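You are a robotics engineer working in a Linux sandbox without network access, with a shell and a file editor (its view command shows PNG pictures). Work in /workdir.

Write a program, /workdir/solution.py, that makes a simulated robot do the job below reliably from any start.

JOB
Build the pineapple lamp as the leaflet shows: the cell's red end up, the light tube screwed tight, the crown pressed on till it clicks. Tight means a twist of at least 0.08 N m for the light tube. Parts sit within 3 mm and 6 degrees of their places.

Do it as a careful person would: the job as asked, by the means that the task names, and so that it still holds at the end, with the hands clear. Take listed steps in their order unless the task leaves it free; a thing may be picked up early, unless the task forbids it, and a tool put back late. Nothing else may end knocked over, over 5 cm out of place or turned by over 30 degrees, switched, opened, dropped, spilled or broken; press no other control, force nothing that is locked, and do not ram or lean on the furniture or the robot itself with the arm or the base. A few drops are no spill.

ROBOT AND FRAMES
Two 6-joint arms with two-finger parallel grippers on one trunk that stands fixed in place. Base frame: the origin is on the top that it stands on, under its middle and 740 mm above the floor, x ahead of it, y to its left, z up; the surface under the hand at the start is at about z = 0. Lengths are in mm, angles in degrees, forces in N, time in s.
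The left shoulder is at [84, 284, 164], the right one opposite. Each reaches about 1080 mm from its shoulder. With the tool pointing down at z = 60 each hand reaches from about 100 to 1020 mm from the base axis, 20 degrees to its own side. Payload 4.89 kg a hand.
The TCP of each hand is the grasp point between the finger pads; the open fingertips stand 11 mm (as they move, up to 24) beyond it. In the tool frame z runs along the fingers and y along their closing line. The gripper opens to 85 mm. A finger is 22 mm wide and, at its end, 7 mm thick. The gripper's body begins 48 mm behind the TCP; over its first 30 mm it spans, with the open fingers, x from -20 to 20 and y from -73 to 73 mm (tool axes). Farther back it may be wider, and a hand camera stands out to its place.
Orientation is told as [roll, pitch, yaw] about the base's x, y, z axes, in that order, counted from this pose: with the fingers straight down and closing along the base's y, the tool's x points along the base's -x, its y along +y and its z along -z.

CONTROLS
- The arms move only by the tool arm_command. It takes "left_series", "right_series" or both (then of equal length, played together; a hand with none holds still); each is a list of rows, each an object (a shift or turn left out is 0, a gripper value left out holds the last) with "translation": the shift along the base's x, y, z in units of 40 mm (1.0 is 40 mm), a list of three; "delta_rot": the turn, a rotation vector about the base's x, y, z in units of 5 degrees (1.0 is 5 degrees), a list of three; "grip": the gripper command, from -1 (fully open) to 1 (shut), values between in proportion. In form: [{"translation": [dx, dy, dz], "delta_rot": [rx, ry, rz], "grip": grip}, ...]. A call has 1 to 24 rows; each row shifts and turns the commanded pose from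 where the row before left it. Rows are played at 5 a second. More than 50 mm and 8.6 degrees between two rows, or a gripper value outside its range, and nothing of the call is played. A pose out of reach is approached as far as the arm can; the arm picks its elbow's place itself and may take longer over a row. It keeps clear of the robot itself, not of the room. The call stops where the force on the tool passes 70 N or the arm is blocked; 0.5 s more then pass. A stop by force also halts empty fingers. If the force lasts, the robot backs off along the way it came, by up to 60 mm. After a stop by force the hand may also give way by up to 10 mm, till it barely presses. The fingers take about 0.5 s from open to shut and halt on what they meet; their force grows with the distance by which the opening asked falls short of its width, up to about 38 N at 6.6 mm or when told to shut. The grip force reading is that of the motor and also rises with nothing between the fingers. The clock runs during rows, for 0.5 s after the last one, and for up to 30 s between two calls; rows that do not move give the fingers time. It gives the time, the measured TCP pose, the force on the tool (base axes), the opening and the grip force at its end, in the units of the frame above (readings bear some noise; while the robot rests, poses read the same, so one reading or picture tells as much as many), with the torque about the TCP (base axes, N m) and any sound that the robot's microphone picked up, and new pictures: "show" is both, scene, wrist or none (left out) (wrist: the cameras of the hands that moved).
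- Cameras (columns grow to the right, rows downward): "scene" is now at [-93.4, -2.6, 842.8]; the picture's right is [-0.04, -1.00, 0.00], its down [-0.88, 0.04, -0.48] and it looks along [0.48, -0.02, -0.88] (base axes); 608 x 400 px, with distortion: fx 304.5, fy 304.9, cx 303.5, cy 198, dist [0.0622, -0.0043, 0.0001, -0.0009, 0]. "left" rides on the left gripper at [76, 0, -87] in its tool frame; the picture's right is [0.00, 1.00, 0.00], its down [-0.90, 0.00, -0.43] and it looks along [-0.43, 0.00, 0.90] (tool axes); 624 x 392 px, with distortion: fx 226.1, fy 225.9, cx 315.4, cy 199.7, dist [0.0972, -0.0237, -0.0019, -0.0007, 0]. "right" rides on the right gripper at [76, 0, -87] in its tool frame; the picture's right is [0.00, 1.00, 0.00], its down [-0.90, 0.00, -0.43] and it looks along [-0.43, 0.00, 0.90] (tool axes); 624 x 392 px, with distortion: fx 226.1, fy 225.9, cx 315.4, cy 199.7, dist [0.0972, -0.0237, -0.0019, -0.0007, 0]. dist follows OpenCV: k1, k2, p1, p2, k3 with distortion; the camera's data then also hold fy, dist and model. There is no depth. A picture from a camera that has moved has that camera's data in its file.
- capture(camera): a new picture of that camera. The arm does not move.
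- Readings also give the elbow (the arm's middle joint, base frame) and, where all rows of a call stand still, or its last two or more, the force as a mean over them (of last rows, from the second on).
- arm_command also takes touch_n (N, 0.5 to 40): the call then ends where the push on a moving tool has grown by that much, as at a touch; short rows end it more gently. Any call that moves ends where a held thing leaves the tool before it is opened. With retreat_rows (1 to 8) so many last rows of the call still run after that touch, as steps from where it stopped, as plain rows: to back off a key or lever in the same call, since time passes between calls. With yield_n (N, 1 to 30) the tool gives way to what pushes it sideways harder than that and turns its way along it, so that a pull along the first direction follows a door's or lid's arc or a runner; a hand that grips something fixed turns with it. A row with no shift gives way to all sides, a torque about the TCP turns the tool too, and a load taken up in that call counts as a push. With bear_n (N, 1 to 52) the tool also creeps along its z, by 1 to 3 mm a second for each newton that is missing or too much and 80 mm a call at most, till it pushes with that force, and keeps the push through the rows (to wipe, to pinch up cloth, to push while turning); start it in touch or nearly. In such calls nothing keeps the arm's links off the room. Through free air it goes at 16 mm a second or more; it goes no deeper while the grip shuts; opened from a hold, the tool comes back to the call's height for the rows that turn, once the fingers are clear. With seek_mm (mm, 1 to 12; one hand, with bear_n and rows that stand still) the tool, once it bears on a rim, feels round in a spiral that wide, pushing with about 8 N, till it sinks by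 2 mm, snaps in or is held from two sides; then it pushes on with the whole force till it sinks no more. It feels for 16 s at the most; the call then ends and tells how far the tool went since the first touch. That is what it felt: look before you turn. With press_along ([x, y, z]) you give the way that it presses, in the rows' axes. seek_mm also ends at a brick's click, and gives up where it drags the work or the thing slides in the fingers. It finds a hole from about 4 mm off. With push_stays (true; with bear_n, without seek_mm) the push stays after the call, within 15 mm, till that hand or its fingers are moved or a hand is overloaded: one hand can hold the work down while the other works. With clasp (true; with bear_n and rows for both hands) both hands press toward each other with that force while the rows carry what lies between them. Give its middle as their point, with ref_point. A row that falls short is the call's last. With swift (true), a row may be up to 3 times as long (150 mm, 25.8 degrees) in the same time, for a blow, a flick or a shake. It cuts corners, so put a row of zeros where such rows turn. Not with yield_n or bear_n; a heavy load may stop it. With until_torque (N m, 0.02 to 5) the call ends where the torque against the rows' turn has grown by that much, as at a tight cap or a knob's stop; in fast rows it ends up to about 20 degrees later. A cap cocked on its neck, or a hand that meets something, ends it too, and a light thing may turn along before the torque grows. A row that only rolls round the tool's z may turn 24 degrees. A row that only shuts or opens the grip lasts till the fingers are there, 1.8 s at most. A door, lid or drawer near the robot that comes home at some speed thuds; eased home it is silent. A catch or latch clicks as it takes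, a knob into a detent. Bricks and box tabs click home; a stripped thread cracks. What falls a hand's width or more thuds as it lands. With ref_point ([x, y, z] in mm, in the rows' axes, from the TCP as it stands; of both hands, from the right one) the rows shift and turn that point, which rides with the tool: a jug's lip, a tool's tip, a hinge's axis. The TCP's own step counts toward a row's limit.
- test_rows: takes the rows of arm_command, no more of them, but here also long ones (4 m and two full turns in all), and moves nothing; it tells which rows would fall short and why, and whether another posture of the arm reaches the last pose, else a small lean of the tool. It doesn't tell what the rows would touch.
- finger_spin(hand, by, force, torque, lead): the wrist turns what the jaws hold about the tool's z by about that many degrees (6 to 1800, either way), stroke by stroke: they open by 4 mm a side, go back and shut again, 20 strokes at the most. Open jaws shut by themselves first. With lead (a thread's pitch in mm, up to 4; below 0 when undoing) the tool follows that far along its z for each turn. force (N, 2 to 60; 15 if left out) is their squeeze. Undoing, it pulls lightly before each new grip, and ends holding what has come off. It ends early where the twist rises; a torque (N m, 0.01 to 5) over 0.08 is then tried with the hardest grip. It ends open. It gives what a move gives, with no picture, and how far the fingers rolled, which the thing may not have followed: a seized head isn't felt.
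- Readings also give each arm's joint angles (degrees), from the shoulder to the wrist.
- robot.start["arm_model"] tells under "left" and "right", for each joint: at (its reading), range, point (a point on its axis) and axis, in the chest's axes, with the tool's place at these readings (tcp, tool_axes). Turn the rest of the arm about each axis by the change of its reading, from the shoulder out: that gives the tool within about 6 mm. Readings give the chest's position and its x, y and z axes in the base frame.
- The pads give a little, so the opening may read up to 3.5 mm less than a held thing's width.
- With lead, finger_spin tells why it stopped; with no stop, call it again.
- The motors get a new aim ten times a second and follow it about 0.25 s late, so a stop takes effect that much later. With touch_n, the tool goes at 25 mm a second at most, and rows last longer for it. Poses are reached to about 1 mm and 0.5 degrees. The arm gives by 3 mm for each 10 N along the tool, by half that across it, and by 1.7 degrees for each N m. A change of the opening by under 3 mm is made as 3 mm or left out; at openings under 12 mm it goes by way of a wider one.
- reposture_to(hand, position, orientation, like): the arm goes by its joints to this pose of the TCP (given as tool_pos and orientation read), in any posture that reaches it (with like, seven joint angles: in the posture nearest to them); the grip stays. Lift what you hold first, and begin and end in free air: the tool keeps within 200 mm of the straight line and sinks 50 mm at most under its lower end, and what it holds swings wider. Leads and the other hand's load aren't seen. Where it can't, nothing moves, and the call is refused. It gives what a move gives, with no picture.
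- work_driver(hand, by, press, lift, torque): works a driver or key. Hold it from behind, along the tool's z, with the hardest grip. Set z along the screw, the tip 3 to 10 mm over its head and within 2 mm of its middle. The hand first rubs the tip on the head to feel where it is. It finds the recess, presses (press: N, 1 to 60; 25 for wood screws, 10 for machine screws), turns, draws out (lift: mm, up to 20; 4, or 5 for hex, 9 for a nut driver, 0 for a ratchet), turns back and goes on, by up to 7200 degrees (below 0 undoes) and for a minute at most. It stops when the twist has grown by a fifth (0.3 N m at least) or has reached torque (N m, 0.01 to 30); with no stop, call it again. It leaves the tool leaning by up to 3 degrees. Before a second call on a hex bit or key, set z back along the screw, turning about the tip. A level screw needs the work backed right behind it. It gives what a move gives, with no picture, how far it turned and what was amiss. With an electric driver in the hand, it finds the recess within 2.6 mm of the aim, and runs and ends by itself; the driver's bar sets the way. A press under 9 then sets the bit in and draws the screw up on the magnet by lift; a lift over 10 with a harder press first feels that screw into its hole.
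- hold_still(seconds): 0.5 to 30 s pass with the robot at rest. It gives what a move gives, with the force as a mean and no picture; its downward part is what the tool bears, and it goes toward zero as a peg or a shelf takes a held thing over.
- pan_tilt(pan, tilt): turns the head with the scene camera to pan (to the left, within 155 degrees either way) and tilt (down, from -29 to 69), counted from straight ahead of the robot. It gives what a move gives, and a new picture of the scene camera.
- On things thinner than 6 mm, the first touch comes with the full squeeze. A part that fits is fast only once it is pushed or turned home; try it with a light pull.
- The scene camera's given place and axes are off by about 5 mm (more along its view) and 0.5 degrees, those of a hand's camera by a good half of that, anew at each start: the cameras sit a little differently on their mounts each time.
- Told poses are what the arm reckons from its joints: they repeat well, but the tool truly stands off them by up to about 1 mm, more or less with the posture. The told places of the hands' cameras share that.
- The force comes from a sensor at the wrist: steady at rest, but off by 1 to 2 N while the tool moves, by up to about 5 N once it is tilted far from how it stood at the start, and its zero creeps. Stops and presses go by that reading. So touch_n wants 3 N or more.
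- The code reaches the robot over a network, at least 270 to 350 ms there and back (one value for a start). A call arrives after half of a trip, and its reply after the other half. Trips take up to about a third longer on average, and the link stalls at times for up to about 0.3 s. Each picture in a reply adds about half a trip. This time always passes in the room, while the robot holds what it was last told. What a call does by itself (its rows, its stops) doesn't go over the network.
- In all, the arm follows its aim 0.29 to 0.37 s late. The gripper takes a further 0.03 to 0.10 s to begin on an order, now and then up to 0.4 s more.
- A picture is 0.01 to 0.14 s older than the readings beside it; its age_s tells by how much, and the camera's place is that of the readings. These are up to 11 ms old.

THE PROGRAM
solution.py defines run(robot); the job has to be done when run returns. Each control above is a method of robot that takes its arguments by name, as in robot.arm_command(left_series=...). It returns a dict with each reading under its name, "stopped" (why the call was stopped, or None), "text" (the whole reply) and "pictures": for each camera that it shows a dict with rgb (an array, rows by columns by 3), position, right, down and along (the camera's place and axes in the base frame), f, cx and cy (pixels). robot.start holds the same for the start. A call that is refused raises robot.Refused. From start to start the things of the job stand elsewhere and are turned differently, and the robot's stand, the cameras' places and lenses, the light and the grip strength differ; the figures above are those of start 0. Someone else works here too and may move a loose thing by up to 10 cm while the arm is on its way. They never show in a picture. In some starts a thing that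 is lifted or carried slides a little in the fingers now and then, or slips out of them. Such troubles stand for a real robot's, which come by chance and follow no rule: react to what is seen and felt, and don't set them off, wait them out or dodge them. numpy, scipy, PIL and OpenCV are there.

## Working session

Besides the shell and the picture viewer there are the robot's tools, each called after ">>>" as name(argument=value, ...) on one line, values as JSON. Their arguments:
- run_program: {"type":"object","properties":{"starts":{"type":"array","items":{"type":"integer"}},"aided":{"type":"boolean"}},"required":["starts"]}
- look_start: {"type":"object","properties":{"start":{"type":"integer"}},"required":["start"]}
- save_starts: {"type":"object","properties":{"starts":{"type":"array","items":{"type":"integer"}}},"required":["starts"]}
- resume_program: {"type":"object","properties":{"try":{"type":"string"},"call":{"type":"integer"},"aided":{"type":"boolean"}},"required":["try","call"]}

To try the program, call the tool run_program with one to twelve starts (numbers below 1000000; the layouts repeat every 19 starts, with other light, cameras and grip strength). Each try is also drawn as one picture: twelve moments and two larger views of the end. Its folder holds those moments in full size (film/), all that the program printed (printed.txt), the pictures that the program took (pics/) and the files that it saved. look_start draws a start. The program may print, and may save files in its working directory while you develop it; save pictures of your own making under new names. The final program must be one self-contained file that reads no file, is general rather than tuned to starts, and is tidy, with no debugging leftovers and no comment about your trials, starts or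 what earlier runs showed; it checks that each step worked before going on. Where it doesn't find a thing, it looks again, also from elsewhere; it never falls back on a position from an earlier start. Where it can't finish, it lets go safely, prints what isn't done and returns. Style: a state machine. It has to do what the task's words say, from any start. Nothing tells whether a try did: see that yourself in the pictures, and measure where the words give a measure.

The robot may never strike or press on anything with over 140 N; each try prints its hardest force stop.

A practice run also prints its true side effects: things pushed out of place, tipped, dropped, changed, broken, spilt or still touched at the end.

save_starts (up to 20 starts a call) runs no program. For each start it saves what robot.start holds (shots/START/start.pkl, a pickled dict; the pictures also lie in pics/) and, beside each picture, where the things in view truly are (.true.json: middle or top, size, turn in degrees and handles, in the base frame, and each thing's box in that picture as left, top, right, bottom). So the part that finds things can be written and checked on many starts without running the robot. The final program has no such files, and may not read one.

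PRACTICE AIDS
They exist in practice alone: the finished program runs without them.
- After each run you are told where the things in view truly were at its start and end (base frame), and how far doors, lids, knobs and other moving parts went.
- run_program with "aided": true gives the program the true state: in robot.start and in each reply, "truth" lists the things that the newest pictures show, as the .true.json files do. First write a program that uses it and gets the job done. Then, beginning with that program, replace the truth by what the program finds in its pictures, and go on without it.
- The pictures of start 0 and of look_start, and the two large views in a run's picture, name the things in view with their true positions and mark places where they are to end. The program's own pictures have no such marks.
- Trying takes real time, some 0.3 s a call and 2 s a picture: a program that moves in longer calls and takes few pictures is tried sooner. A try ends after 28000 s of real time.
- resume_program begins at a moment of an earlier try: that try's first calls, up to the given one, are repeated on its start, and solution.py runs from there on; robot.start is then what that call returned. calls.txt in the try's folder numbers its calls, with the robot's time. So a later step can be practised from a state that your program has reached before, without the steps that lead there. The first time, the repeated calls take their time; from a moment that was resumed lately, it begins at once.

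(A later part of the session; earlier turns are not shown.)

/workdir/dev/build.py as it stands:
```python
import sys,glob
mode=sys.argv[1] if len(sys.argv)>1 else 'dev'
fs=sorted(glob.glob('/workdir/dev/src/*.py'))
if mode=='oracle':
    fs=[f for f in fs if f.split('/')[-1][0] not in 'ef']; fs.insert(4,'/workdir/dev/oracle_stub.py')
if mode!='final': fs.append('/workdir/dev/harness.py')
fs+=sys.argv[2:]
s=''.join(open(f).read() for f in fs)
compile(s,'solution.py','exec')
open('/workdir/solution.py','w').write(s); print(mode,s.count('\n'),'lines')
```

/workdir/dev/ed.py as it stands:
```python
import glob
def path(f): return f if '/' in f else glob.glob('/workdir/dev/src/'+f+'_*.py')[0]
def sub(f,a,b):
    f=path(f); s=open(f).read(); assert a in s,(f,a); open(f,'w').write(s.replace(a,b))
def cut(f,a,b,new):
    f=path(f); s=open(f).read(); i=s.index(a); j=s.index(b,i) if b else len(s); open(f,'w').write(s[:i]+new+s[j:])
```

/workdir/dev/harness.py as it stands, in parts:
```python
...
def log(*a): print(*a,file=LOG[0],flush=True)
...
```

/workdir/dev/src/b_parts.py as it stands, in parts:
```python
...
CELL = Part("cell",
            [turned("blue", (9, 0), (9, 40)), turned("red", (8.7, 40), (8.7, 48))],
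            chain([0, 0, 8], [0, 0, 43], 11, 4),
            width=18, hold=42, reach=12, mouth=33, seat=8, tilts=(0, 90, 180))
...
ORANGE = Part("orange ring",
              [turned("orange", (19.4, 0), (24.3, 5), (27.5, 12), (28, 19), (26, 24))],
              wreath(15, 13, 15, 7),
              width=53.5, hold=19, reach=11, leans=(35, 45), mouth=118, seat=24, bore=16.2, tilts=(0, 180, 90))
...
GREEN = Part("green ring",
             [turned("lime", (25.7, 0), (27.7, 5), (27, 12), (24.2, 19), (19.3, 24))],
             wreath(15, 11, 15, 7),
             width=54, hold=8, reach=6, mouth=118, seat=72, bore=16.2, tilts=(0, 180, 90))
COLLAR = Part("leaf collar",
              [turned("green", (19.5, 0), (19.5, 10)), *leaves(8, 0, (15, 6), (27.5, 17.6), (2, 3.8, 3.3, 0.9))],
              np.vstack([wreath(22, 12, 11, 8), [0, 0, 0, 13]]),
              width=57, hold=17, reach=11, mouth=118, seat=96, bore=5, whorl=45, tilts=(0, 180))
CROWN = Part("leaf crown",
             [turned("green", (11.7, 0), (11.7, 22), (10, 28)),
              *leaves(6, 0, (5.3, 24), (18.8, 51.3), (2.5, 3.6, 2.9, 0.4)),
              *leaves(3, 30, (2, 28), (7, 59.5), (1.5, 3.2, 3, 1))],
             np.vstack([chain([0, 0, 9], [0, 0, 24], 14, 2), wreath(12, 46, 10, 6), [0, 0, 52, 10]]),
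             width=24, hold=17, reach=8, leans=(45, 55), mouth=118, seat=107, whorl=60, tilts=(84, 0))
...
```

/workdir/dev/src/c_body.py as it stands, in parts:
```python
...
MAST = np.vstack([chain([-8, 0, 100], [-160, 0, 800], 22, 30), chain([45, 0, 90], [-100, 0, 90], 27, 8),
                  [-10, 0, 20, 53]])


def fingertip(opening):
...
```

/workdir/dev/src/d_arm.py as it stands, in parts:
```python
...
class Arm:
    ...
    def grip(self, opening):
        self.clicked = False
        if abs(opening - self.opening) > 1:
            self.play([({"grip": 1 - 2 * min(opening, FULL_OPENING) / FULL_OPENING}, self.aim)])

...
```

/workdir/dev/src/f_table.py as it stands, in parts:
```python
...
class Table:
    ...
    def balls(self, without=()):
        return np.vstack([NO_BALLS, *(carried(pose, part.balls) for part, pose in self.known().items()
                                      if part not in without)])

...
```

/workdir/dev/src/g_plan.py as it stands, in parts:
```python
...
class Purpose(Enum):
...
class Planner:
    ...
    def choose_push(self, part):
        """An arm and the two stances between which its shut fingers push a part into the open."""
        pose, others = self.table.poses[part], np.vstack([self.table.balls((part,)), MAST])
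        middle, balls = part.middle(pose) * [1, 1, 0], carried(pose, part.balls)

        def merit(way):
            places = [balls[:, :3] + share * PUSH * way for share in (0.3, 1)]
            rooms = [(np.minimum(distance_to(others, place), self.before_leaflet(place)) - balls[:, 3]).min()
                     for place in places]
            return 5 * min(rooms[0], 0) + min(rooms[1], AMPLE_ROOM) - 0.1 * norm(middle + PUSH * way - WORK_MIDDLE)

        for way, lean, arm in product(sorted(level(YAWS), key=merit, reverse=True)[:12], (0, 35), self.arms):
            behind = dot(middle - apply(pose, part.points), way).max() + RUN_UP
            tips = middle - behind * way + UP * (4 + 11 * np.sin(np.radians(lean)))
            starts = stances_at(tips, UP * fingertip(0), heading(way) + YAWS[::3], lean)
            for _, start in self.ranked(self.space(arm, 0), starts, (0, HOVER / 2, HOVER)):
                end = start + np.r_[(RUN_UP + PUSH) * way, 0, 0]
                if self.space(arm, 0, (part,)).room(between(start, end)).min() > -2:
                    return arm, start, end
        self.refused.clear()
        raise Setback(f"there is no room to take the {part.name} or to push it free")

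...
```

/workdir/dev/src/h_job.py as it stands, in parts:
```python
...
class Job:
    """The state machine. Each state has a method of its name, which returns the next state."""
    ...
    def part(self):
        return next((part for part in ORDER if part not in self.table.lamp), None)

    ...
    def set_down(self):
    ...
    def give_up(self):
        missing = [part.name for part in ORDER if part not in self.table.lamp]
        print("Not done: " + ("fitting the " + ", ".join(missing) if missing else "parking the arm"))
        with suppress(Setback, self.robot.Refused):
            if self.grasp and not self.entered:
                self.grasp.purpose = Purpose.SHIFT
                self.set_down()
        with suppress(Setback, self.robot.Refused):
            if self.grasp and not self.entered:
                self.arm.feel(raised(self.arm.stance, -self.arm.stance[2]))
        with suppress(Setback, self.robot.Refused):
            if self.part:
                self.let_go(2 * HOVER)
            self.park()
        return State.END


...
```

```bash
cd /workdir/dev && cat src/e_sight.py src/f_table.py
```

```text
# ---------------------------------------------------------------------------------- seeing

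COLOURS = {     # least and most of hue, saturation and brightness, with the table as grey 1
    "blue": ((208, 0.28, 0.3), (255, 1, 9)),
    "red": ((-25, 0.22, 0.4), (14, 1, 9)),
    "brass": ((22, 0.30, 0.3), (54, 1, 9)),
    "wood": ((22, 0.16, 0.5), (56, 0.58, 9)),
    "orange": ((14, 0.40, 0.4), (39, 1, 9)),
    "yellow": ((40, 0.38, 0.4), (60, 1, 9)),
    "lime": ((61, 0.30, 0.3), (92, 1, 9)),
    "green": ((96, 0.18, 0.15), (155, 1, 9)),
    "white": ((-60, 0.0, 1.35), (300, 0.22, 9)),
}
COLOUR_BITS = {name: 1 << k for k, name in enumerate(COLOURS)}
GRID_STEP = 4
GRID = np.moveaxis(np.mgrid[-160:760:GRID_STEP, -640:640:GRID_STEP, 0:1], 0, -1)[:, :, 0].astype(float)


def telling_colours(part):
    """The bits of the colours by which a part is known; brass looks like too much else."""
    return sum({COLOUR_BITS[piece.colour] for piece in part.pieces if piece.colour != "brass"})


def sampled(image, pixels):
    """An image's values at a two-dimensional array of pixels; zero outside it."""
    return cv2.remap(image.astype(np.float32, copy=False), pixels.astype(np.float32), None, cv2.INTER_LINEAR)


def fill(canvas, polygon, value):
    cv2.fillConvexPoly(canvas, np.round(16 * polygon).astype(np.int32), value, shift=4)


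def hull_of(pixels):
    """Indices of the convex hull, clockwise as the picture shows it."""
    return cv2.convexHull(pixels.astype(np.float32), returnPoints=False).ravel()


def depth_in(polygon, pixels):
    """How far pixels lie inside a convex polygon; below zero outside it."""
    sides = np.roll(polygon, -1, 0) - polygon
    inward = sides[:, ::-1] * [-1, 1] / np.maximum(norm(sides), 1e-9)[:, None]
    return (pixels @ inward.T - dot(polygon, inward)).min(1)


class View:
    """A picture with its camera's geometry. Colours are relative to the table's."""

    def __init__(self, picture, robot_balls, mount=np.eye(4)):
        told = frame(picture["position"])
        told[:3, :3] = np.transpose([picture[axis] for axis in ("right", "down", "along")])
        self.pose = told @ mount
        self.focal = np.array([picture["f"], picture.get("fy", picture["f"])])
        self.centre = np.array([picture["cx"], picture["cy"]])
        self.distortion = np.array(picture.get("dist", np.zeros(5)), float)
        self.size = np.array(picture["rgb"].shape[1::-1])
        self.robot = robot_balls[norm(robot_balls[:, :3] - self.eye) > robot_balls[:, 3] + 25]
        cloth = GRID[15:165:4, 50:270:4].reshape(-1, 3)
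        column, row = self.project(cloth[self.sees(cloth)]).astype(int).T
        rgb = picture["rgb"].astype(np.float32) + 1
        samples = rgb[row, column] if len(row) > 20 else rgb.reshape(-1, 3)
        tint = np.median(samples / samples.mean(1, keepdims=True), 0)
        self.rgb = rgb / (tint * np.median(samples))
        self.light = self.rgb ** 2.2
        hsv = cv2.cvtColor(cv2.GaussianBlur(self.rgb, (3, 3), 0.5), cv2.COLOR_RGB2HSV)
        hsv[..., 0] = (hsv[..., 0] + 60) % 360 - 60
        self.colours = sum((cv2.inRange(hsv, *limits) > 0) * COLOUR_BITS[name] for name, limits in COLOURS.items())
        self.strengths = {name: (self.colours & bit > 0).astype(np.float32) for name, bit in COLOUR_BITS.items()}
        # Between the fingers white turns dark and blue turns pale, so their edges go by contrast.
        self.strengths["white"] = np.clip(2.5 * np.log(self.rgb.min(2)), -3, 1.6)
        self.strengths["blue"] = np.clip(4 * np.log(self.rgb[..., 2] / self.rgb[..., 0]), -0.6, 1.2)

    @property
    def eye(self):
        return self.pose[:3, 3]

    def tell_apart(self, colour, other):
        """Leaves to a colour only those pixels that cannot be of the other."""
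        self.colours[self.colours & COLOUR_BITS[other] > 0] &= ~COLOUR_BITS[colour]
        self.strengths[colour] *= 1 - self.strengths[other]

    def project(self, points, mount=np.eye(4)):
        camera = self.pose @ mount
        local = (points - camera[:3, 3]) @ camera[:3, :3]
        x, y = (local[:, :2] / np.maximum(local[:, 2:], 10)).T
        k1, k2, p1, p2, k3 = self.distortion
        rr = np.minimum(x * x + y * y, 4)
        gain = 1 + rr * (k1 + rr * (k2 + rr * k3)) + 2 * (p1 * y + p2 * x)
        return np.stack([x * gain + p2 * rr, y * gain + p1 * rr], 1) * self.focal + self.centre

    def sees(self, points, blockers=NO_BALLS):
        """Which points lie in the picture with neither the robot nor the blockers before them."""
        pixels = self.project(points)
        inside = ((pixels > 2) & (pixels < self.size - 3)).all(1) & ((points - self.eye) @ self.pose[:3, 2] > 10)
        return inside & in_sight(self.eye, points, np.vstack([self.robot, blockers]))

    def shapes(self, part, pose):
        """Colour, outline points and their pixels for each piece of a part, the farthest first."""
        eye, shapes = apply(np.linalg.inv(pose), self.eye), []
        for piece in sorted(part.pieces, key=lambda piece: -abs(piece.points[:, 2].mean() - eye[2])):
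            pixels = self.project(apply(pose, piece.points))
            near = np.flatnonzero((np.abs(pixels - self.size / 2) < self.size / 2 + 80).all(1))
            if len(near) > 5:
                hull = near[hull_of(pixels[near])]
                shapes.append((piece.colour, piece.points[hull], pixels[hull]))
        return shapes

    def rims(self, part, pose):
        """Points and pixels of the two ends of a part's bore."""
        ends = [circle(part.bore, z) for z in (0, part.pieces[0].points[:, 2].max())] if part.bore else []
        pairs = [(points, self.project(apply(pose, points))) for points in ends]
        return [(points[hull_of(pixels)], pixels[hull_of(pixels)]) for points, pixels in pairs]

    def cover(self, poses):
        """The pixels that belong to the parts at the given poses, or nearly."""
        canvas = np.zeros(self.size[::-1], np.uint8)
        for part, pose in poses.items():
            for _, _, polygon in self.shapes(part, pose):
                fill(canvas, polygon, 1)
        return cv2.dilate(canvas, np.ones((5, 5))) > 0

    def uncovered(self, points, cover):
        free = self.sees(points)
        column, row = np.round(self.project(points[free])).astype(int).T
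        free[free] = ~cover[row, column]
        return free

    def patches(self, part, cover):
        """The points of the table that lie behind the clearest patches of a part's colours."""
        pixels = self.project(GRID.reshape(-1, 3)).reshape(*GRID.shape[:2], 2)
        seen, size = sampled((self.colours & telling_colours(part) > 0) & ~cover, pixels), part.radius / GRID_STEP
        clear = cv2.GaussianBlur(seen, None, size) - cv2.GaussianBlur(seen, None, 2 * size)
        peaks = (clear == cv2.dilate(clear, np.ones((9, 9)))) & (clear > 0.03)
        points = GRID[peaks][np.argsort(-clear[peaks])]
        return points[self.sees(points)][:5]

    def overlap(self, part, pose, cover):
        """From 0 to 1, how well the colours of the uncovered pixels match the part at a pose."""
        shapes = self.shapes(part, pose)
        if not shapes:
            return 0.0
        corners = np.vstack([polygon for _, _, polygon in shapes])
        margin = 2 + 0.15 * np.ptp(corners, axis=0).max()
        low, high = np.clip([corners.min(0) - margin, corners.max(0) + margin], 0, self.size).astype(int)
        if (high <= low).any():
            return 0.0
        window = np.s_[low[1]:high[1], low[0]:high[0]]
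        seen, free = self.colours[window], ~cover[window]
        drawn = np.zeros(seen.shape, np.int32)
        for colour, _, polygon in shapes:
            fill(drawn, polygon - low, COLOUR_BITS[colour])
        if part.bore:
            area, hole = cv2.intersectConvexConvex(*(rim.astype(np.float32) for _, rim in self.rims(part, pose)))
            if area > 16:   # blur narrows the hole by a pixel or so
                fill(drawn, (hole + (hole.mean(0) - hole) * 2.5 / np.sqrt(area))[:, 0] - low, 0)
        either = (drawn > 0) | (seen & telling_colours(part) > 0)
        whole = cv2.contourArea(corners[hull_of(corners)].astype(np.float32))
        return (drawn & seen > 0)[free].sum() / max(either[free].sum(), 0.3 * whole, 8)

    def outline(self, part, pose):
        """Colour, points and outward directions in the picture for each stretch of a part's outline."""
        shapes, rims = self.shapes(part, pose), self.rims(part, pose)
        for k, (colour, corners, polygon) in enumerate([*shapes, *((part.pieces[0].colour, *rim) for rim in rims)]):
            sides = np.roll(polygon, -1, 0) - polygon
            run = np.r_[0, np.cumsum(norm(sides))]
            at = np.interp(np.arange(0.5, run[-1] - 0.5, 2), run, np.arange(len(run)))
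            side = at.astype(int)
            points = corners[side] + (np.roll(corners, -1, 0) - corners)[side] * (at - side)[:, None]
            outward = sides[side, ::-1] * [1, -1] / norm(sides[side])[:, None]
            pixels, shown = self.project(apply(pose, points)), np.ones(len(points), bool)
            if k < len(shapes):
                for j, (other_colour, _, other) in enumerate(shapes):
                    if j > k or j < k and other_colour == colour:
                        shown &= depth_in(other, pixels + 2 * outward) < 0
            else:
                outward, shown = -outward, depth_in(rims[len(shapes) - k + 1][1], pixels - 2 * outward) > 2
            yield colour, points[shown], outward[shown]

    def edges(self, part, pose, cover, reach):
        """Seeks the part's outline within a reach in pixels. Each row that it gives holds a point
        of the part, the pixel at which that is seen and the outward direction there."""
        rows = [np.zeros((0, 7))]
        for colour, points, outward in self.outline(part, pose):
            free = self.uncovered(apply(pose, points), cover)
            if free.any():
                points, outward = points[free], outward[free]
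                pixels, found = self.edge_along(colour, self.project(apply(pose, points)), outward, reach)
                rows.append(np.c_[points, pixels, outward][found])
        return np.vstack(rows)

    def support(self, part, pose, cover, weights=(1, 1)):
        """From 0 to 1, how much of the part's uncovered outline lies on edges of the picture.
        The weights are for edges that face sideways and for those that face up or down."""
        stretches = [np.c_[points, outward ** 2 @ weights] for _, points, outward in self.outline(part, pose)]
        points, worth = np.hsplit(np.vstack([np.zeros((0, 4)), *stretches]), [3])
        edges = self.edges(part, pose, cover, 3)
        hits = np.exp(-0.4 * self.misfit(edges, pose) ** 2) @ edges[:, 5:] ** 2 @ weights
        return hits / max(worth[self.uncovered(apply(pose, points), cover)].sum(), 0.6 * worth.sum(), 8)

    def likeness(self, part, pose, cover):
        return np.sqrt(self.overlap(part, pose, cover) * self.support(part, pose, cover))

    def edge_along(self, colour, pixels, outward, reach):
        """Where a colour ends along short lines, and on which of them it does."""
        def profiles(image, steps):
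            return sampled(image, pixels[:, None] + steps[:, None] * outward[:, None])

        steps = np.arange(-reach - 4, reach + 4.1, 0.5)
        drop = -7.5 * gaussian_filter1d(profiles(self.strengths[colour], steps), 3, order=1, mode="nearest")
        best = np.argmax(drop * np.clip(1 - 0.5 * (steps / reach) ** 2, 0, 1), 1)
        pixels = pixels + steps[best, None] * outward
        near = np.arange(-2.25, 2.3, 0.5)
        for _ in range(2):
            mixed = profiles(self.light, near)
            mixed = mixed[..., 2:] if colour == "white" else mixed - mixed.mean(2, keepdims=True)
            mixed = mixed - mixed[:, -1:]
            share = dot(mixed, mixed[:, :1]) / (dot(mixed[:, :1], mixed[:, :1]) + 1e-6)
            pixels = pixels + (np.clip(share, 0, 1) - 0.5).sum(1, keepdims=True) / 2 * outward
        return pixels, drop[np.arange(len(best)), best] > 0.5

    def misfit(self, edges, pose, mount=np.eye(4)):
        """By how many pixels the edges lie outside the outline of their part at a pose."""
        return dot(edges[:, 3:5] - self.project(apply(pose, edges[:, :3]), mount), edges[:, 5:])

    def fit(self, part, posed, freedom, cover, reaches=(8, 4, 3, 3)):
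        """The pose that lays a part's outline on its edges in the picture. The function posed makes
        a pose of some numbers; freedom tells how far from zero each of these is likely to be."""
        numbers = np.zeros(len(freedom))
        for reach in reaches:
            edges = self.edges(part, posed(numbers), cover, reach)
            if len(edges) >= 10:
                numbers = settled(lambda trial: self.misfit(edges, posed(trial)), numbers, freedom)
        return posed(numbers)


def settled(misfit, numbers, freedom):
    """One step of robust least squares, with a pull of each number toward zero."""
    errors = misfit(numbers)
    slopes = np.transpose([(misfit(numbers + nudge) - errors) / 0.01 for nudge in 0.01 * np.eye(len(numbers))])
    pull, step = np.diag(4.0 / np.square(freedom)), np.zeros(len(numbers))
    for tolerance in (8, 4, 2, 1, 0.7, 0.5, 0.5):
        left = errors + slopes @ step
        weighted = slopes.T / (1 + (left / max(tolerance, 1.5 * np.median(np.abs(left)))) ** 2)
        step = -np.linalg.solve(weighted @ slopes + pull, weighted @ errors + pull @ numbers)
    return numbers + step


# ------------------------------------------------------------------------ the map of things

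FAINT, FAIR, GOOD = 0.3, 0.45, 0.65     # likenesses
SWEEP = [np.array([x, y, 15.0]) for x, y in ((300, 0), (330, 280), (330, -280), (140, 190), (140, -190),
                                             (480, 330), (480, -330), (280, 520), (280, -520))]
SLIPS = [(9, 0, 0), (-9, 0, 0), (0, 9, 0), (0, -9, 0), *((0, 0, swivel) for swivel in range(-60, 61, 20))]


class Table:
    """Where the things on the table were last seen."""

    def __init__(self):
        self.poses = {}         # of the foot and the loose parts
        self.lamp = [FOOT]      # the parts that are together
        self.leaflet = frame([300, 0, 0])   # taken to be close by until it is found
        self.leaflet_found = False
        self.held = None        # the part that is in a hand

    def join(self, part):
        self.lamp.append(part)
        del self.poses[part]

    def stacked(self, foot):
        return {part: foot @ frame(UP * part.seat) for part in self.lamp}

    def known(self):
        return {**self.poses, **(self.stacked(self.poses[FOOT]) if FOOT in self.poses else {})}

    def balls(self, without=()):
        return np.vstack([NO_BALLS, *(carried(pose, part.balls) for part, pose in self.known().items()
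                                      if part not in without)])

    def cover(self, view, part, pose=None):
        """What the leaflet, the lamp and a held part take up of a picture in which another part is sought."""
        things = {other: place for other, place in self.known().items()
                  if other is self.held or other in self.lamp and part is not FOOT}
        if part is FOOT and pose is not None:
            things.update(self.stacked(pose))
        things[LEAFLET] = self.leaflet
        things.pop(part, None)
        return view.cover(things)

    def slid(self, view, part, pose, reaches):
        """The pose of a resting part, slid over the table onto its edges in a picture."""
        turns = part is LEAFLET or part.whorl or on_its_side(pose)
        return view.fit(part, lambda numbers: nudged(pose, part.middle(pose), [*numbers[:2], 0], UP * numbers[2]),
                        [40, 40, 30 if turns else 0.1], self.cover(view, part, pose), reaches)

    def sighting(self, view, part, pose, reaches=(8, 4, 3)):
        pose = self.slid(view, part, pose, reaches)
        return view.likeness(part, pose, self.cover(view, part, pose)), pose

    def guesses(self, view, part):
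        """For each patch of a part's colours and each way in which it can rest, the likeliest poses."""
        for point, tilt in product(view.patches(part, self.cover(view, part)), part.tilts):
            rest = part.resting(tilt)
            spot = (point + (view.eye - point) * part.middle(rest)[2] / view.eye[2]) * [1, 1, 0]
            if spot[0] < self.leaflet[0, 3] + BACK_ROW:
                poses = ([frame(spot, UP * yaw) @ rest for yaw in range(0, 360, 15)] if on_its_side(rest)
                         else part.spins(frame(spot) @ rest))
                cover = self.cover(view, part, poses[0])
                overlap, pose = likeliest((view.overlap(part, pose, cover), pose) for pose in poses)
                yield overlap, pose
                if on_its_side(pose):
                    yield overlap, nudged(pose, spot, 0, UP * 180)

    def sightings(self, view, part):
        """Pairs of likeness and pose for the places in a picture where a part may be."""
        guesses = sorted(self.guesses(view, part), key=lambda guess: -guess[0])[:6]
        poses = [pose for overlap, pose in guesses if overlap > 0.2]
        expected = tilt_of(self.poses[part]) if part in self.poses else part.tilts[0]
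        for pose in poses + ([self.poses[part]] if part in self.poses else []):
            distance = norm(view.eye - pose[:3, 3])
            pose = frame(-UP * part.floor(pose)) @ pose
            pose = self.slid(view, part, pose, np.maximum(3, np.array([4000, 2500]) // distance))
            likeness, pose = self.sighting(view, part, pose, (4, 3))
            doubt = 0.02 + (distance / 2200) ** 2    # from afar, tilts look much alike
            yield likeness - doubt * (abs(tilt_of(pose) - expected) > 20), pose

    def believable(self, view, part, likeness, pose):
        """Whether a sighting counts. It takes a good one to call a part moved whose old place is hidden."""
        if part not in self.poses or likeness > GOOD:
            return likeness > FAIR
        old = part.middle(self.poses[part])
        return likeness > FAIR and (norm(old - part.middle(pose)) < 25
                                    or view.sees(old[None], self.balls((part,)))[0])

    def update(self, view):
        """Enters the foot and the loose parts that a picture shows, and returns them."""
        if not self.leaflet_found:
            self.find_leaflet(view)
        if not self.leaflet_found:
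            return []
        likeness, pose = self.sighting(view, LEAFLET, self.leaflet, (20, 10, 4))
        if likeness > max(FAINT, view.likeness(LEAFLET, self.leaflet, self.cover(view, LEAFLET))):
            self.leaflet = pose
        sought = [part for part in PARTS if part not in self.lamp[1:] and part is not self.held]
        sightings = [(*sighting, part) for part in sought for sighting in self.sightings(view, part)]
        seen = {}
        for likeness, pose, part in sorted(sightings, key=lambda sighting: -sighting[0]):
            taken = any(norm(part.middle(pose) - other.middle(place)) < 0.6 * (part.radius + other.radius)
                        for other, place in seen.items())
            if part not in seen and not taken and self.believable(view, part, likeness, pose):
                seen[part] = pose
        self.poses.update(seen)
        return list(seen)

    def find_leaflet(self, view):
        cover = view.cover({})
        poses = [frame([x, y, 0], UP * yaw)
                 for x, y, yaw in product(range(240, 700, 30), range(-330, 331, 30), (-12, 0, 12))]
        pose = likeliest((view.overlap(LEAFLET, pose, cover), pose) for pose in poses)[1]
        likeness, pose = self.sighting(view, LEAFLET, pose, (10, 6, 3, 3))
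        if likeness > FAIR:
            self.leaflet, self.leaflet_found = pose, True

    def locate(self, view, part):
        """The pose of a part that should be in a picture."""
        likeness, pose = self.sighting(view, part, self.poses[part])
        if likeness > GOOD:
            self.poses[part] = pose
        elif part not in self.update(view):
            raise Setback(f"the {part.name} is not where it was")
        return self.poses[part]

    def camera_mount(self, views):
        """The correction of a hand camera's pose with which its views of the foot agree."""
        found = []
        for view in views:
            start = self.slid(view, FOOT, self.poses[FOOT], (16, 8))
            cover = self.cover(view, FOOT, start)
            pose = view.fit(FOOT, lambda shift: frame(shift) @ start, [50] * 3, cover)
            found.append(view.edges(FOOT, pose, cover, 3))

        def misfit(numbers):
            foot, mount = frame([*numbers[6:], 0]) @ self.poses[FOOT], frame(numbers[:3], numbers[3:6])
            return np.concatenate([view.misfit(edges, foot, mount) for view, edges in zip(views, found)])

        if sum(len(edges) > 40 for edges in found) < 3:
            raise Setback("too few pictures show the lamp's foot")
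        numbers = np.zeros(8)
        for _ in range(3):
            numbers = settled(misfit, numbers, [12, 12, 30, 1.5, 1.5, 1.5, 100, 100])
        if np.percentile(np.abs(misfit(numbers)), 80) > 1:
            raise Setback("the pictures of the lamp's foot disagree")
        self.poses[FOOT] = frame([*numbers[6:], 0]) @ self.poses[FOOT]
        return frame(numbers[:3], numbers[3:6])

    def in_hand(self, view, tool, held):
        """The held part's pose in the tool frame. It can slide and swivel between the pads."""
        part, cover = self.held, view.cover({})
        pads = UP * (fingertip(part.width) - part.reach)

        def moved(start, numbers):
            x, z, swivel, spin = numbers
            return nudged(start, pads, [x, 0, z], [0, swivel, 0]) @ frame(turn=UP * spin)

        def fitted(slip, freedom, reaches):
            start = max(part.spins(moved(held, [*slip, 0])), key=lambda spun: view.overlap(part, tool @ spun, cover))
            seen = view.fit(part, lambda numbers: tool @ moved(start, numbers),
                            [freedom, freedom, 2 * freedom, 20 if part.whorl else 0.1], cover, reaches)
            pose = np.linalg.inv(tool) @ seen
            slide, swivel = norm(apply(pose @ np.linalg.inv(held), pads) - pads), norm(pose[:3, 2] - held[:3, 2])
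            doubt = 1 + slide / 25 + 0.8 * np.sqrt(swivel)
            return np.sqrt(view.overlap(part, seen, cover) * view.support(part, seen, cover, (0, 1)) / doubt), pose

        near = fitted((0, 0, 0), 0.2, (5, 3, 3))
        far = likeliest(fitted(slip, 3, (14, 8, 4, 3, 3)) for slip in SLIPS)
        return far[1] if far[0] > near[0] + 0.04 else near[1]

    def on_lamp(self, view, part):
        """The pose of a part on the lamp's axis, or None if it is not there."""
        seat, cover = self.poses[FOOT] @ frame(UP * part.seat), view.cover({})
        view.tell_apart("orange", "wood")

        def fitted(rise):
            start = max(part.spins(frame(UP * rise) @ seat), key=lambda pose: view.overlap(part, pose, cover))
            pose = view.fit(part, lambda numbers: start @ frame(numbers[:3], UP * numbers[3]),
                            [0.2, 0.2, 20, 20 if part.whorl else 0.1], cover, (5, 3, 3))
            return view.likeness(part, pose, cover) * (pose[2, 3] > part.seat - 4), pose

        likeness, pose = likeliest(map(fitted, np.arange(0, part.mouth - part.seat, 5)))
        return pose if likeness > FAINT else None

    def places_to_look(self, part):
        """Where the part was last seen, then where those of its colour were, then all over the table."""
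        alike = [other for other in self.poses if telling_colours(other) == telling_colours(part)]
        alike.sort(key=lambda other: other is not part)
        return [other.middle(self.poses[other]) * [1, 1, 0] + 15 * UP for other in alike] + SWEEP


def likeliest(sightings):
    return max(sightings, key=lambda sighting: sighting[0])
```

```bash
cd /workdir/dev && export OMP_NUM_THREADS=1 && python - <<'E'
from ed import *
sub('c','''                  [-10, 0, 20, 53]])
''','''                  [-10, 0, 20, 53]])
ARM_BASES = np.array([[60, -420, 20, 85], [60, 420, 20, 85]])
''')
sub('g','np.vstack([self.table.balls((part,)), MAST])','np.vstack([self.table.balls((part,)), MAST, ARM_BASES])')
sub('h','''                self.grasp.purpose = Purpose.SHIFT
                self.set_down()''','''                self.set_down()''')
E
cat > x_drop.py <<'E'


# ---- practice-only fault injection: lets go of each named part once on its way to the lamp
TO_DROP={CELL,CROWN,ORANGE,COLLAR,GREEN}
_align=Job.align
def align(self):
    if self.part in TO_DROP:
        TO_DROP.discard(self.part); log('#### forced drop',self.part.name)
        self.arm.grip(self.part.gape); self.arm.grip(0)
    return _align(self)
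Job.align=align
E
python build.py dev x_drop.py
```

```text
dev 1745 lines
```

>>> run_program(starts=[3,7,11,16], aided=true)

```text
start 3: the program ran to its end; ended at 884 s after 424 calls; force stops 0; side effects: none; picture: runs/021_start3/film.png
truly, at the start (base frame, mm): lamp foot middle [278.0, 67.0, 17.0], turned 81.0 degrees; orange crystal ring middle [249.0, -211.0, 12.0], turned -37.0 degrees; yellow crystal ring middle [380.0, 32.0, 12.0], turned 85.0 degrees; green crystal ring middle [175.0, -50.0, 12.0], turned 45.0 degrees; leaf collar middle [293.0, 210.0, 10.0], turned 121.0 degrees; light tube middle [155.0, 121.0, 15.0], turned 178.0 degrees; leaf crown middle [265.0, -64.0, 15.0], turned -18.0 degrees; sealed bead pot middle [660.0, 460.0, 39.0], turned -90.0 degrees; leaflet middle [532.0, 88.0, 133.0], turned -90.0 degrees; sealed bead pot middle [650.0, -410.0, 39.0], turned -90.0 degrees; sealed bead pot middle [640.0, 550.0, 39.0], turned -90.0 degrees
truly, at the end (base frame, mm): lamp foot middle [279.0, 68.0, 17.0], turned 77.0 degrees; lamp cell middle [279.0, 69.0, 33.0], turned -74.0 degrees; orange crystal ring middle [279.0, 68.0, 36.0], turned -34.0 degrees; yellow crystal ring middle [279.0, 69.0, 60.0], turned 116.0 degrees; green crystal ring middle [278.0, 68.0, 84.0], turned 45.0 degrees; leaf collar middle [279.0, 68.0, 106.0], turned 90.0 degrees; light tube middle [279.0, 68.0, 71.0], turned -55.0 degrees; leaf crown middle [279.0, 68.0, 137.0], turned 74.0 degrees
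Setback: the cell is not between the pads
Setback: the cell is not on the lamp
The cell is fitted.
The light tube is fitted.
Setback: the orange ring is not between the pads
The orange ring is fitted.
The yellow ring is fitted.
Setback: the green ring is not between the pads
Setback: the green ring is not on the lamp
The green ring is fitted.
Setback: the leaf collar is not between the pads
Setback: the leaf collar is not on the lamp
The leaf collar is fitted.
Setback: the leaf crown is not between the pads
The leaf crown is fitted.
The lamp is built.
calls 424 real 972 cpu 80

start 7: the program ran to its end; ended at 878 s after 491 calls; force stops 0; side effects: none; picture: runs/021_start7/film.png
truly, at the start (base frame, mm): lamp foot middle [297.0, 126.0, 17.0], turned 52.0 degrees; lamp cell middle [335.0, 336.0, 25.0], turned -158.0 degrees; orange crystal ring middle [255.0, -157.0, 12.0], turned 111.0 degrees; yellow crystal ring middle [359.0, -1.0, 12.0], turned 38.0 degrees; green crystal ring middle [355.0, 256.0, 12.0], turned -140.0 degrees; leaf collar middle [167.0, 109.0, 10.0], turned -103.0 degrees; leaf crown middle [89.0, 48.0, 15.0], turned 169.0 degrees; sealed bead pot middle [660.0, 560.0, 39.0], turned -90.0 degrees; leaflet middle [554.0, 223.0, 133.0], turned -93.0 degrees; sealed bead pot middle [640.0, 650.0, 39.0], turned -90.0 degrees; sealed bead pot middle [650.0, -310.0, 39.0], turned -90.0 degrees
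truly, at the end (base frame, mm): lamp foot middle [297.0, 126.0, 17.0], turned 52.0 degrees; orange crystal ring middle [297.0, 126.0, 36.0], turned 138.0 degrees; yellow crystal ring middle [296.0, 126.0, 60.0], turned 52.0 degrees; green crystal ring middle [297.0, 126.0, 84.0], turned -134.0 degrees; leaf collar middle [297.0, 125.0, 106.0], turned -119.0 degrees; light tube middle [297.0, 126.0, 71.0], turned 75.0 degrees; leaf crown middle [341.0, 48.0, 15.0], turned -36.0 degrees; leaflet middle [554.0, 223.0, 133.0], turned -93.0 degrees
Setback: the cell is not between the pads
Setback: the cell is not on the lamp
The cell is fitted.
The light tube is fitted.
Setback: the orange ring is not between the pads
The orange ring is fitted.
The yellow ring is fitted.
Setback: the green ring is not between the pads
Setback: the green ring is not on the lamp
The green ring is fitted.
Setback: the leaf collar is not between the pads
Setback: the leaf collar is not on the lamp
The leaf collar is fitted.
Setback: the leaf crown is not between the pads
Setback: the right arm stopped: out of reach
Setback: the right arm stopped: out of reach
Setback: the right arm stopped: out of reach
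Setback: the right arm stopped: out of reach
Setback: the right arm cannot get there
Setback: the right arm cannot get there
Setback: the right arm cannot get there
Setback: the right arm cannot get there
Setback: the right arm cannot get there
Setback: the right arm cannot get there
Setback: the right arm cannot get there
Setback: the right arm cannot get there
Not done: fitting the leaf crown
calls 491 real 991 cpu 73

start 11: the program ran to its end; ended at 974 s after 480 calls; force stops 0; side effects: none; picture: runs/021_start11/film.png
truly, at the start (base frame, mm): lamp foot middle [122.0, 83.0, 17.0], turned 109.0 degrees; lamp cell middle [269.0, 117.0, 25.0], turned 131.0 degrees; orange crystal ring middle [251.0, -186.0, 12.0], turned 53.0 degrees; yellow crystal ring middle [278.0, 29.0, 12.0], turned 48.0 degrees; green crystal ring middle [111.0, -62.0, 12.0], turned 119.0 degrees; leaf collar middle [141.0, 243.0, 10.0], turned 16.0 degrees; leaf crown middle [26.0, -162.0, 15.0], turned 48.0 degrees; leaflet middle [456.0, 155.0, 133.0], turned -93.0 degrees; sealed bead pot middle [540.0, 600.0, 39.0], turned -90.0 degrees; sealed bead pot middle [560.0, 510.0, 39.0], turned -90.0 degrees; sealed bead pot middle [530.0, 880.0, 39.0], turned -90.0 degrees; sealed bead pot middle [550.0, -360.0, 39.0], turned -90.0 degrees
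truly, at the end (base frame, mm): lamp foot middle [122.0, 85.0, 17.0], turned 99.0 degrees; yellow crystal ring middle [123.0, 85.0, 60.0], turned 79.0 degrees; green crystal ring middle [122.0, 85.0, 84.0], turned 91.0 degrees; leaf collar middle [122.0, 85.0, 106.0], turned 31.0 degrees; leaf crown middle [329.0, 382.0, 15.0], turned 89.0 degrees
Setback: the cell is not between the pads
Setback: the cell is not on the lamp
The cell is fitted.
The light tube is fitted.
Setback: the orange ring is not between the pads
The orange ring is fitted.
The yellow ring is fitted.
Setback: the green ring is not between the pads
Setback: the green ring is not on the lamp
The green ring is fitted.
Setback: the leaf collar is not between the pads
Setback: the leaf collar is not on the lamp
The leaf collar is fitted.
Setback: there is no room to set the leaf crown down
Setback: there is no room to set the leaf crown down
Setback: there is no room to set the leaf crown down
Setback: there is no room to set the leaf crown down
Setback: there is no room to set the leaf crown down
Setback: there is no room to set the leaf crown down
Setback: there is no room to set the leaf crown down
Setback: there is no room to set the leaf crown down
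Setback: there is no room to set the leaf crown down
Setback: there is no room to set the leaf crown down
Setback: there is no room to set the leaf crown down
Setback: there is no room to set the leaf crown down
Setback: there is no room to set the leaf crown down
Not done: fitting the leaf crown
calls 480 real 1094 cpu 83

start 16: the program ran to its end; ended at 919 s after 457 calls; force stops 0; side effects: none; picture: runs/021_start16/film.png
truly, at the start (base frame, mm): lamp foot middle [152.0, 6.0, 17.0], turned -169.0 degrees; lamp cell middle [120.0, 154.0, 25.0], turned -85.0 degrees; orange crystal ring middle [124.0, -255.0, 12.0], turned 107.0 degrees; yellow crystal ring middle [329.0, 8.0, 12.0], turned 116.0 degrees; green crystal ring middle [207.0, -127.0, 12.0], turned -85.0 degrees; leaf collar middle [336.0, 148.0, 10.0], turned -10.0 degrees; light tube middle [276.0, 261.0, 15.0], turned -119.0 degrees; leaf crown middle [345.0, -128.0, 15.0], turned 59.0 degrees; leaflet middle [552.0, -26.0, 133.0], turned -93.0 degrees; sealed bead pot middle [650.0, -410.0, 39.0], turned -90.0 degrees
truly, at the end (base frame, mm): lamp foot middle [153.0, 5.0, 17.0], turned -172.0 degrees; orange crystal ring middle [153.0, 5.0, 36.0], turned 48.0 degrees; yellow crystal ring middle [154.0, 5.0, 60.0], turned 103.0 degrees; green crystal ring middle [153.0, 5.0, 84.0], turned -82.0 degrees; leaf collar middle [154.0, 5.0, 106.0], turned -60.0 degrees; leaf crown middle [153.0, 5.0, 137.0], turned -31.0 degrees
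Setback: the cell is not between the pads
Setback: the cell is not on the lamp
The cell is fitted.
The light tube is fitted.
Setback: the orange ring is not between the pads
The orange ring is fitted.
The yellow ring is fitted.
Setback: the green ring is not between the pads
Setback: the green ring is not on the lamp
The green ring is fitted.
Setback: the leaf collar is not between the pads
Setback: the leaf collar is not on the lamp
The leaf collar is fitted.
Setback: the leaf crown is not between the pads
The leaf crown is fitted.
The lamp is built.
calls 457 real 1040 cpu 76
```

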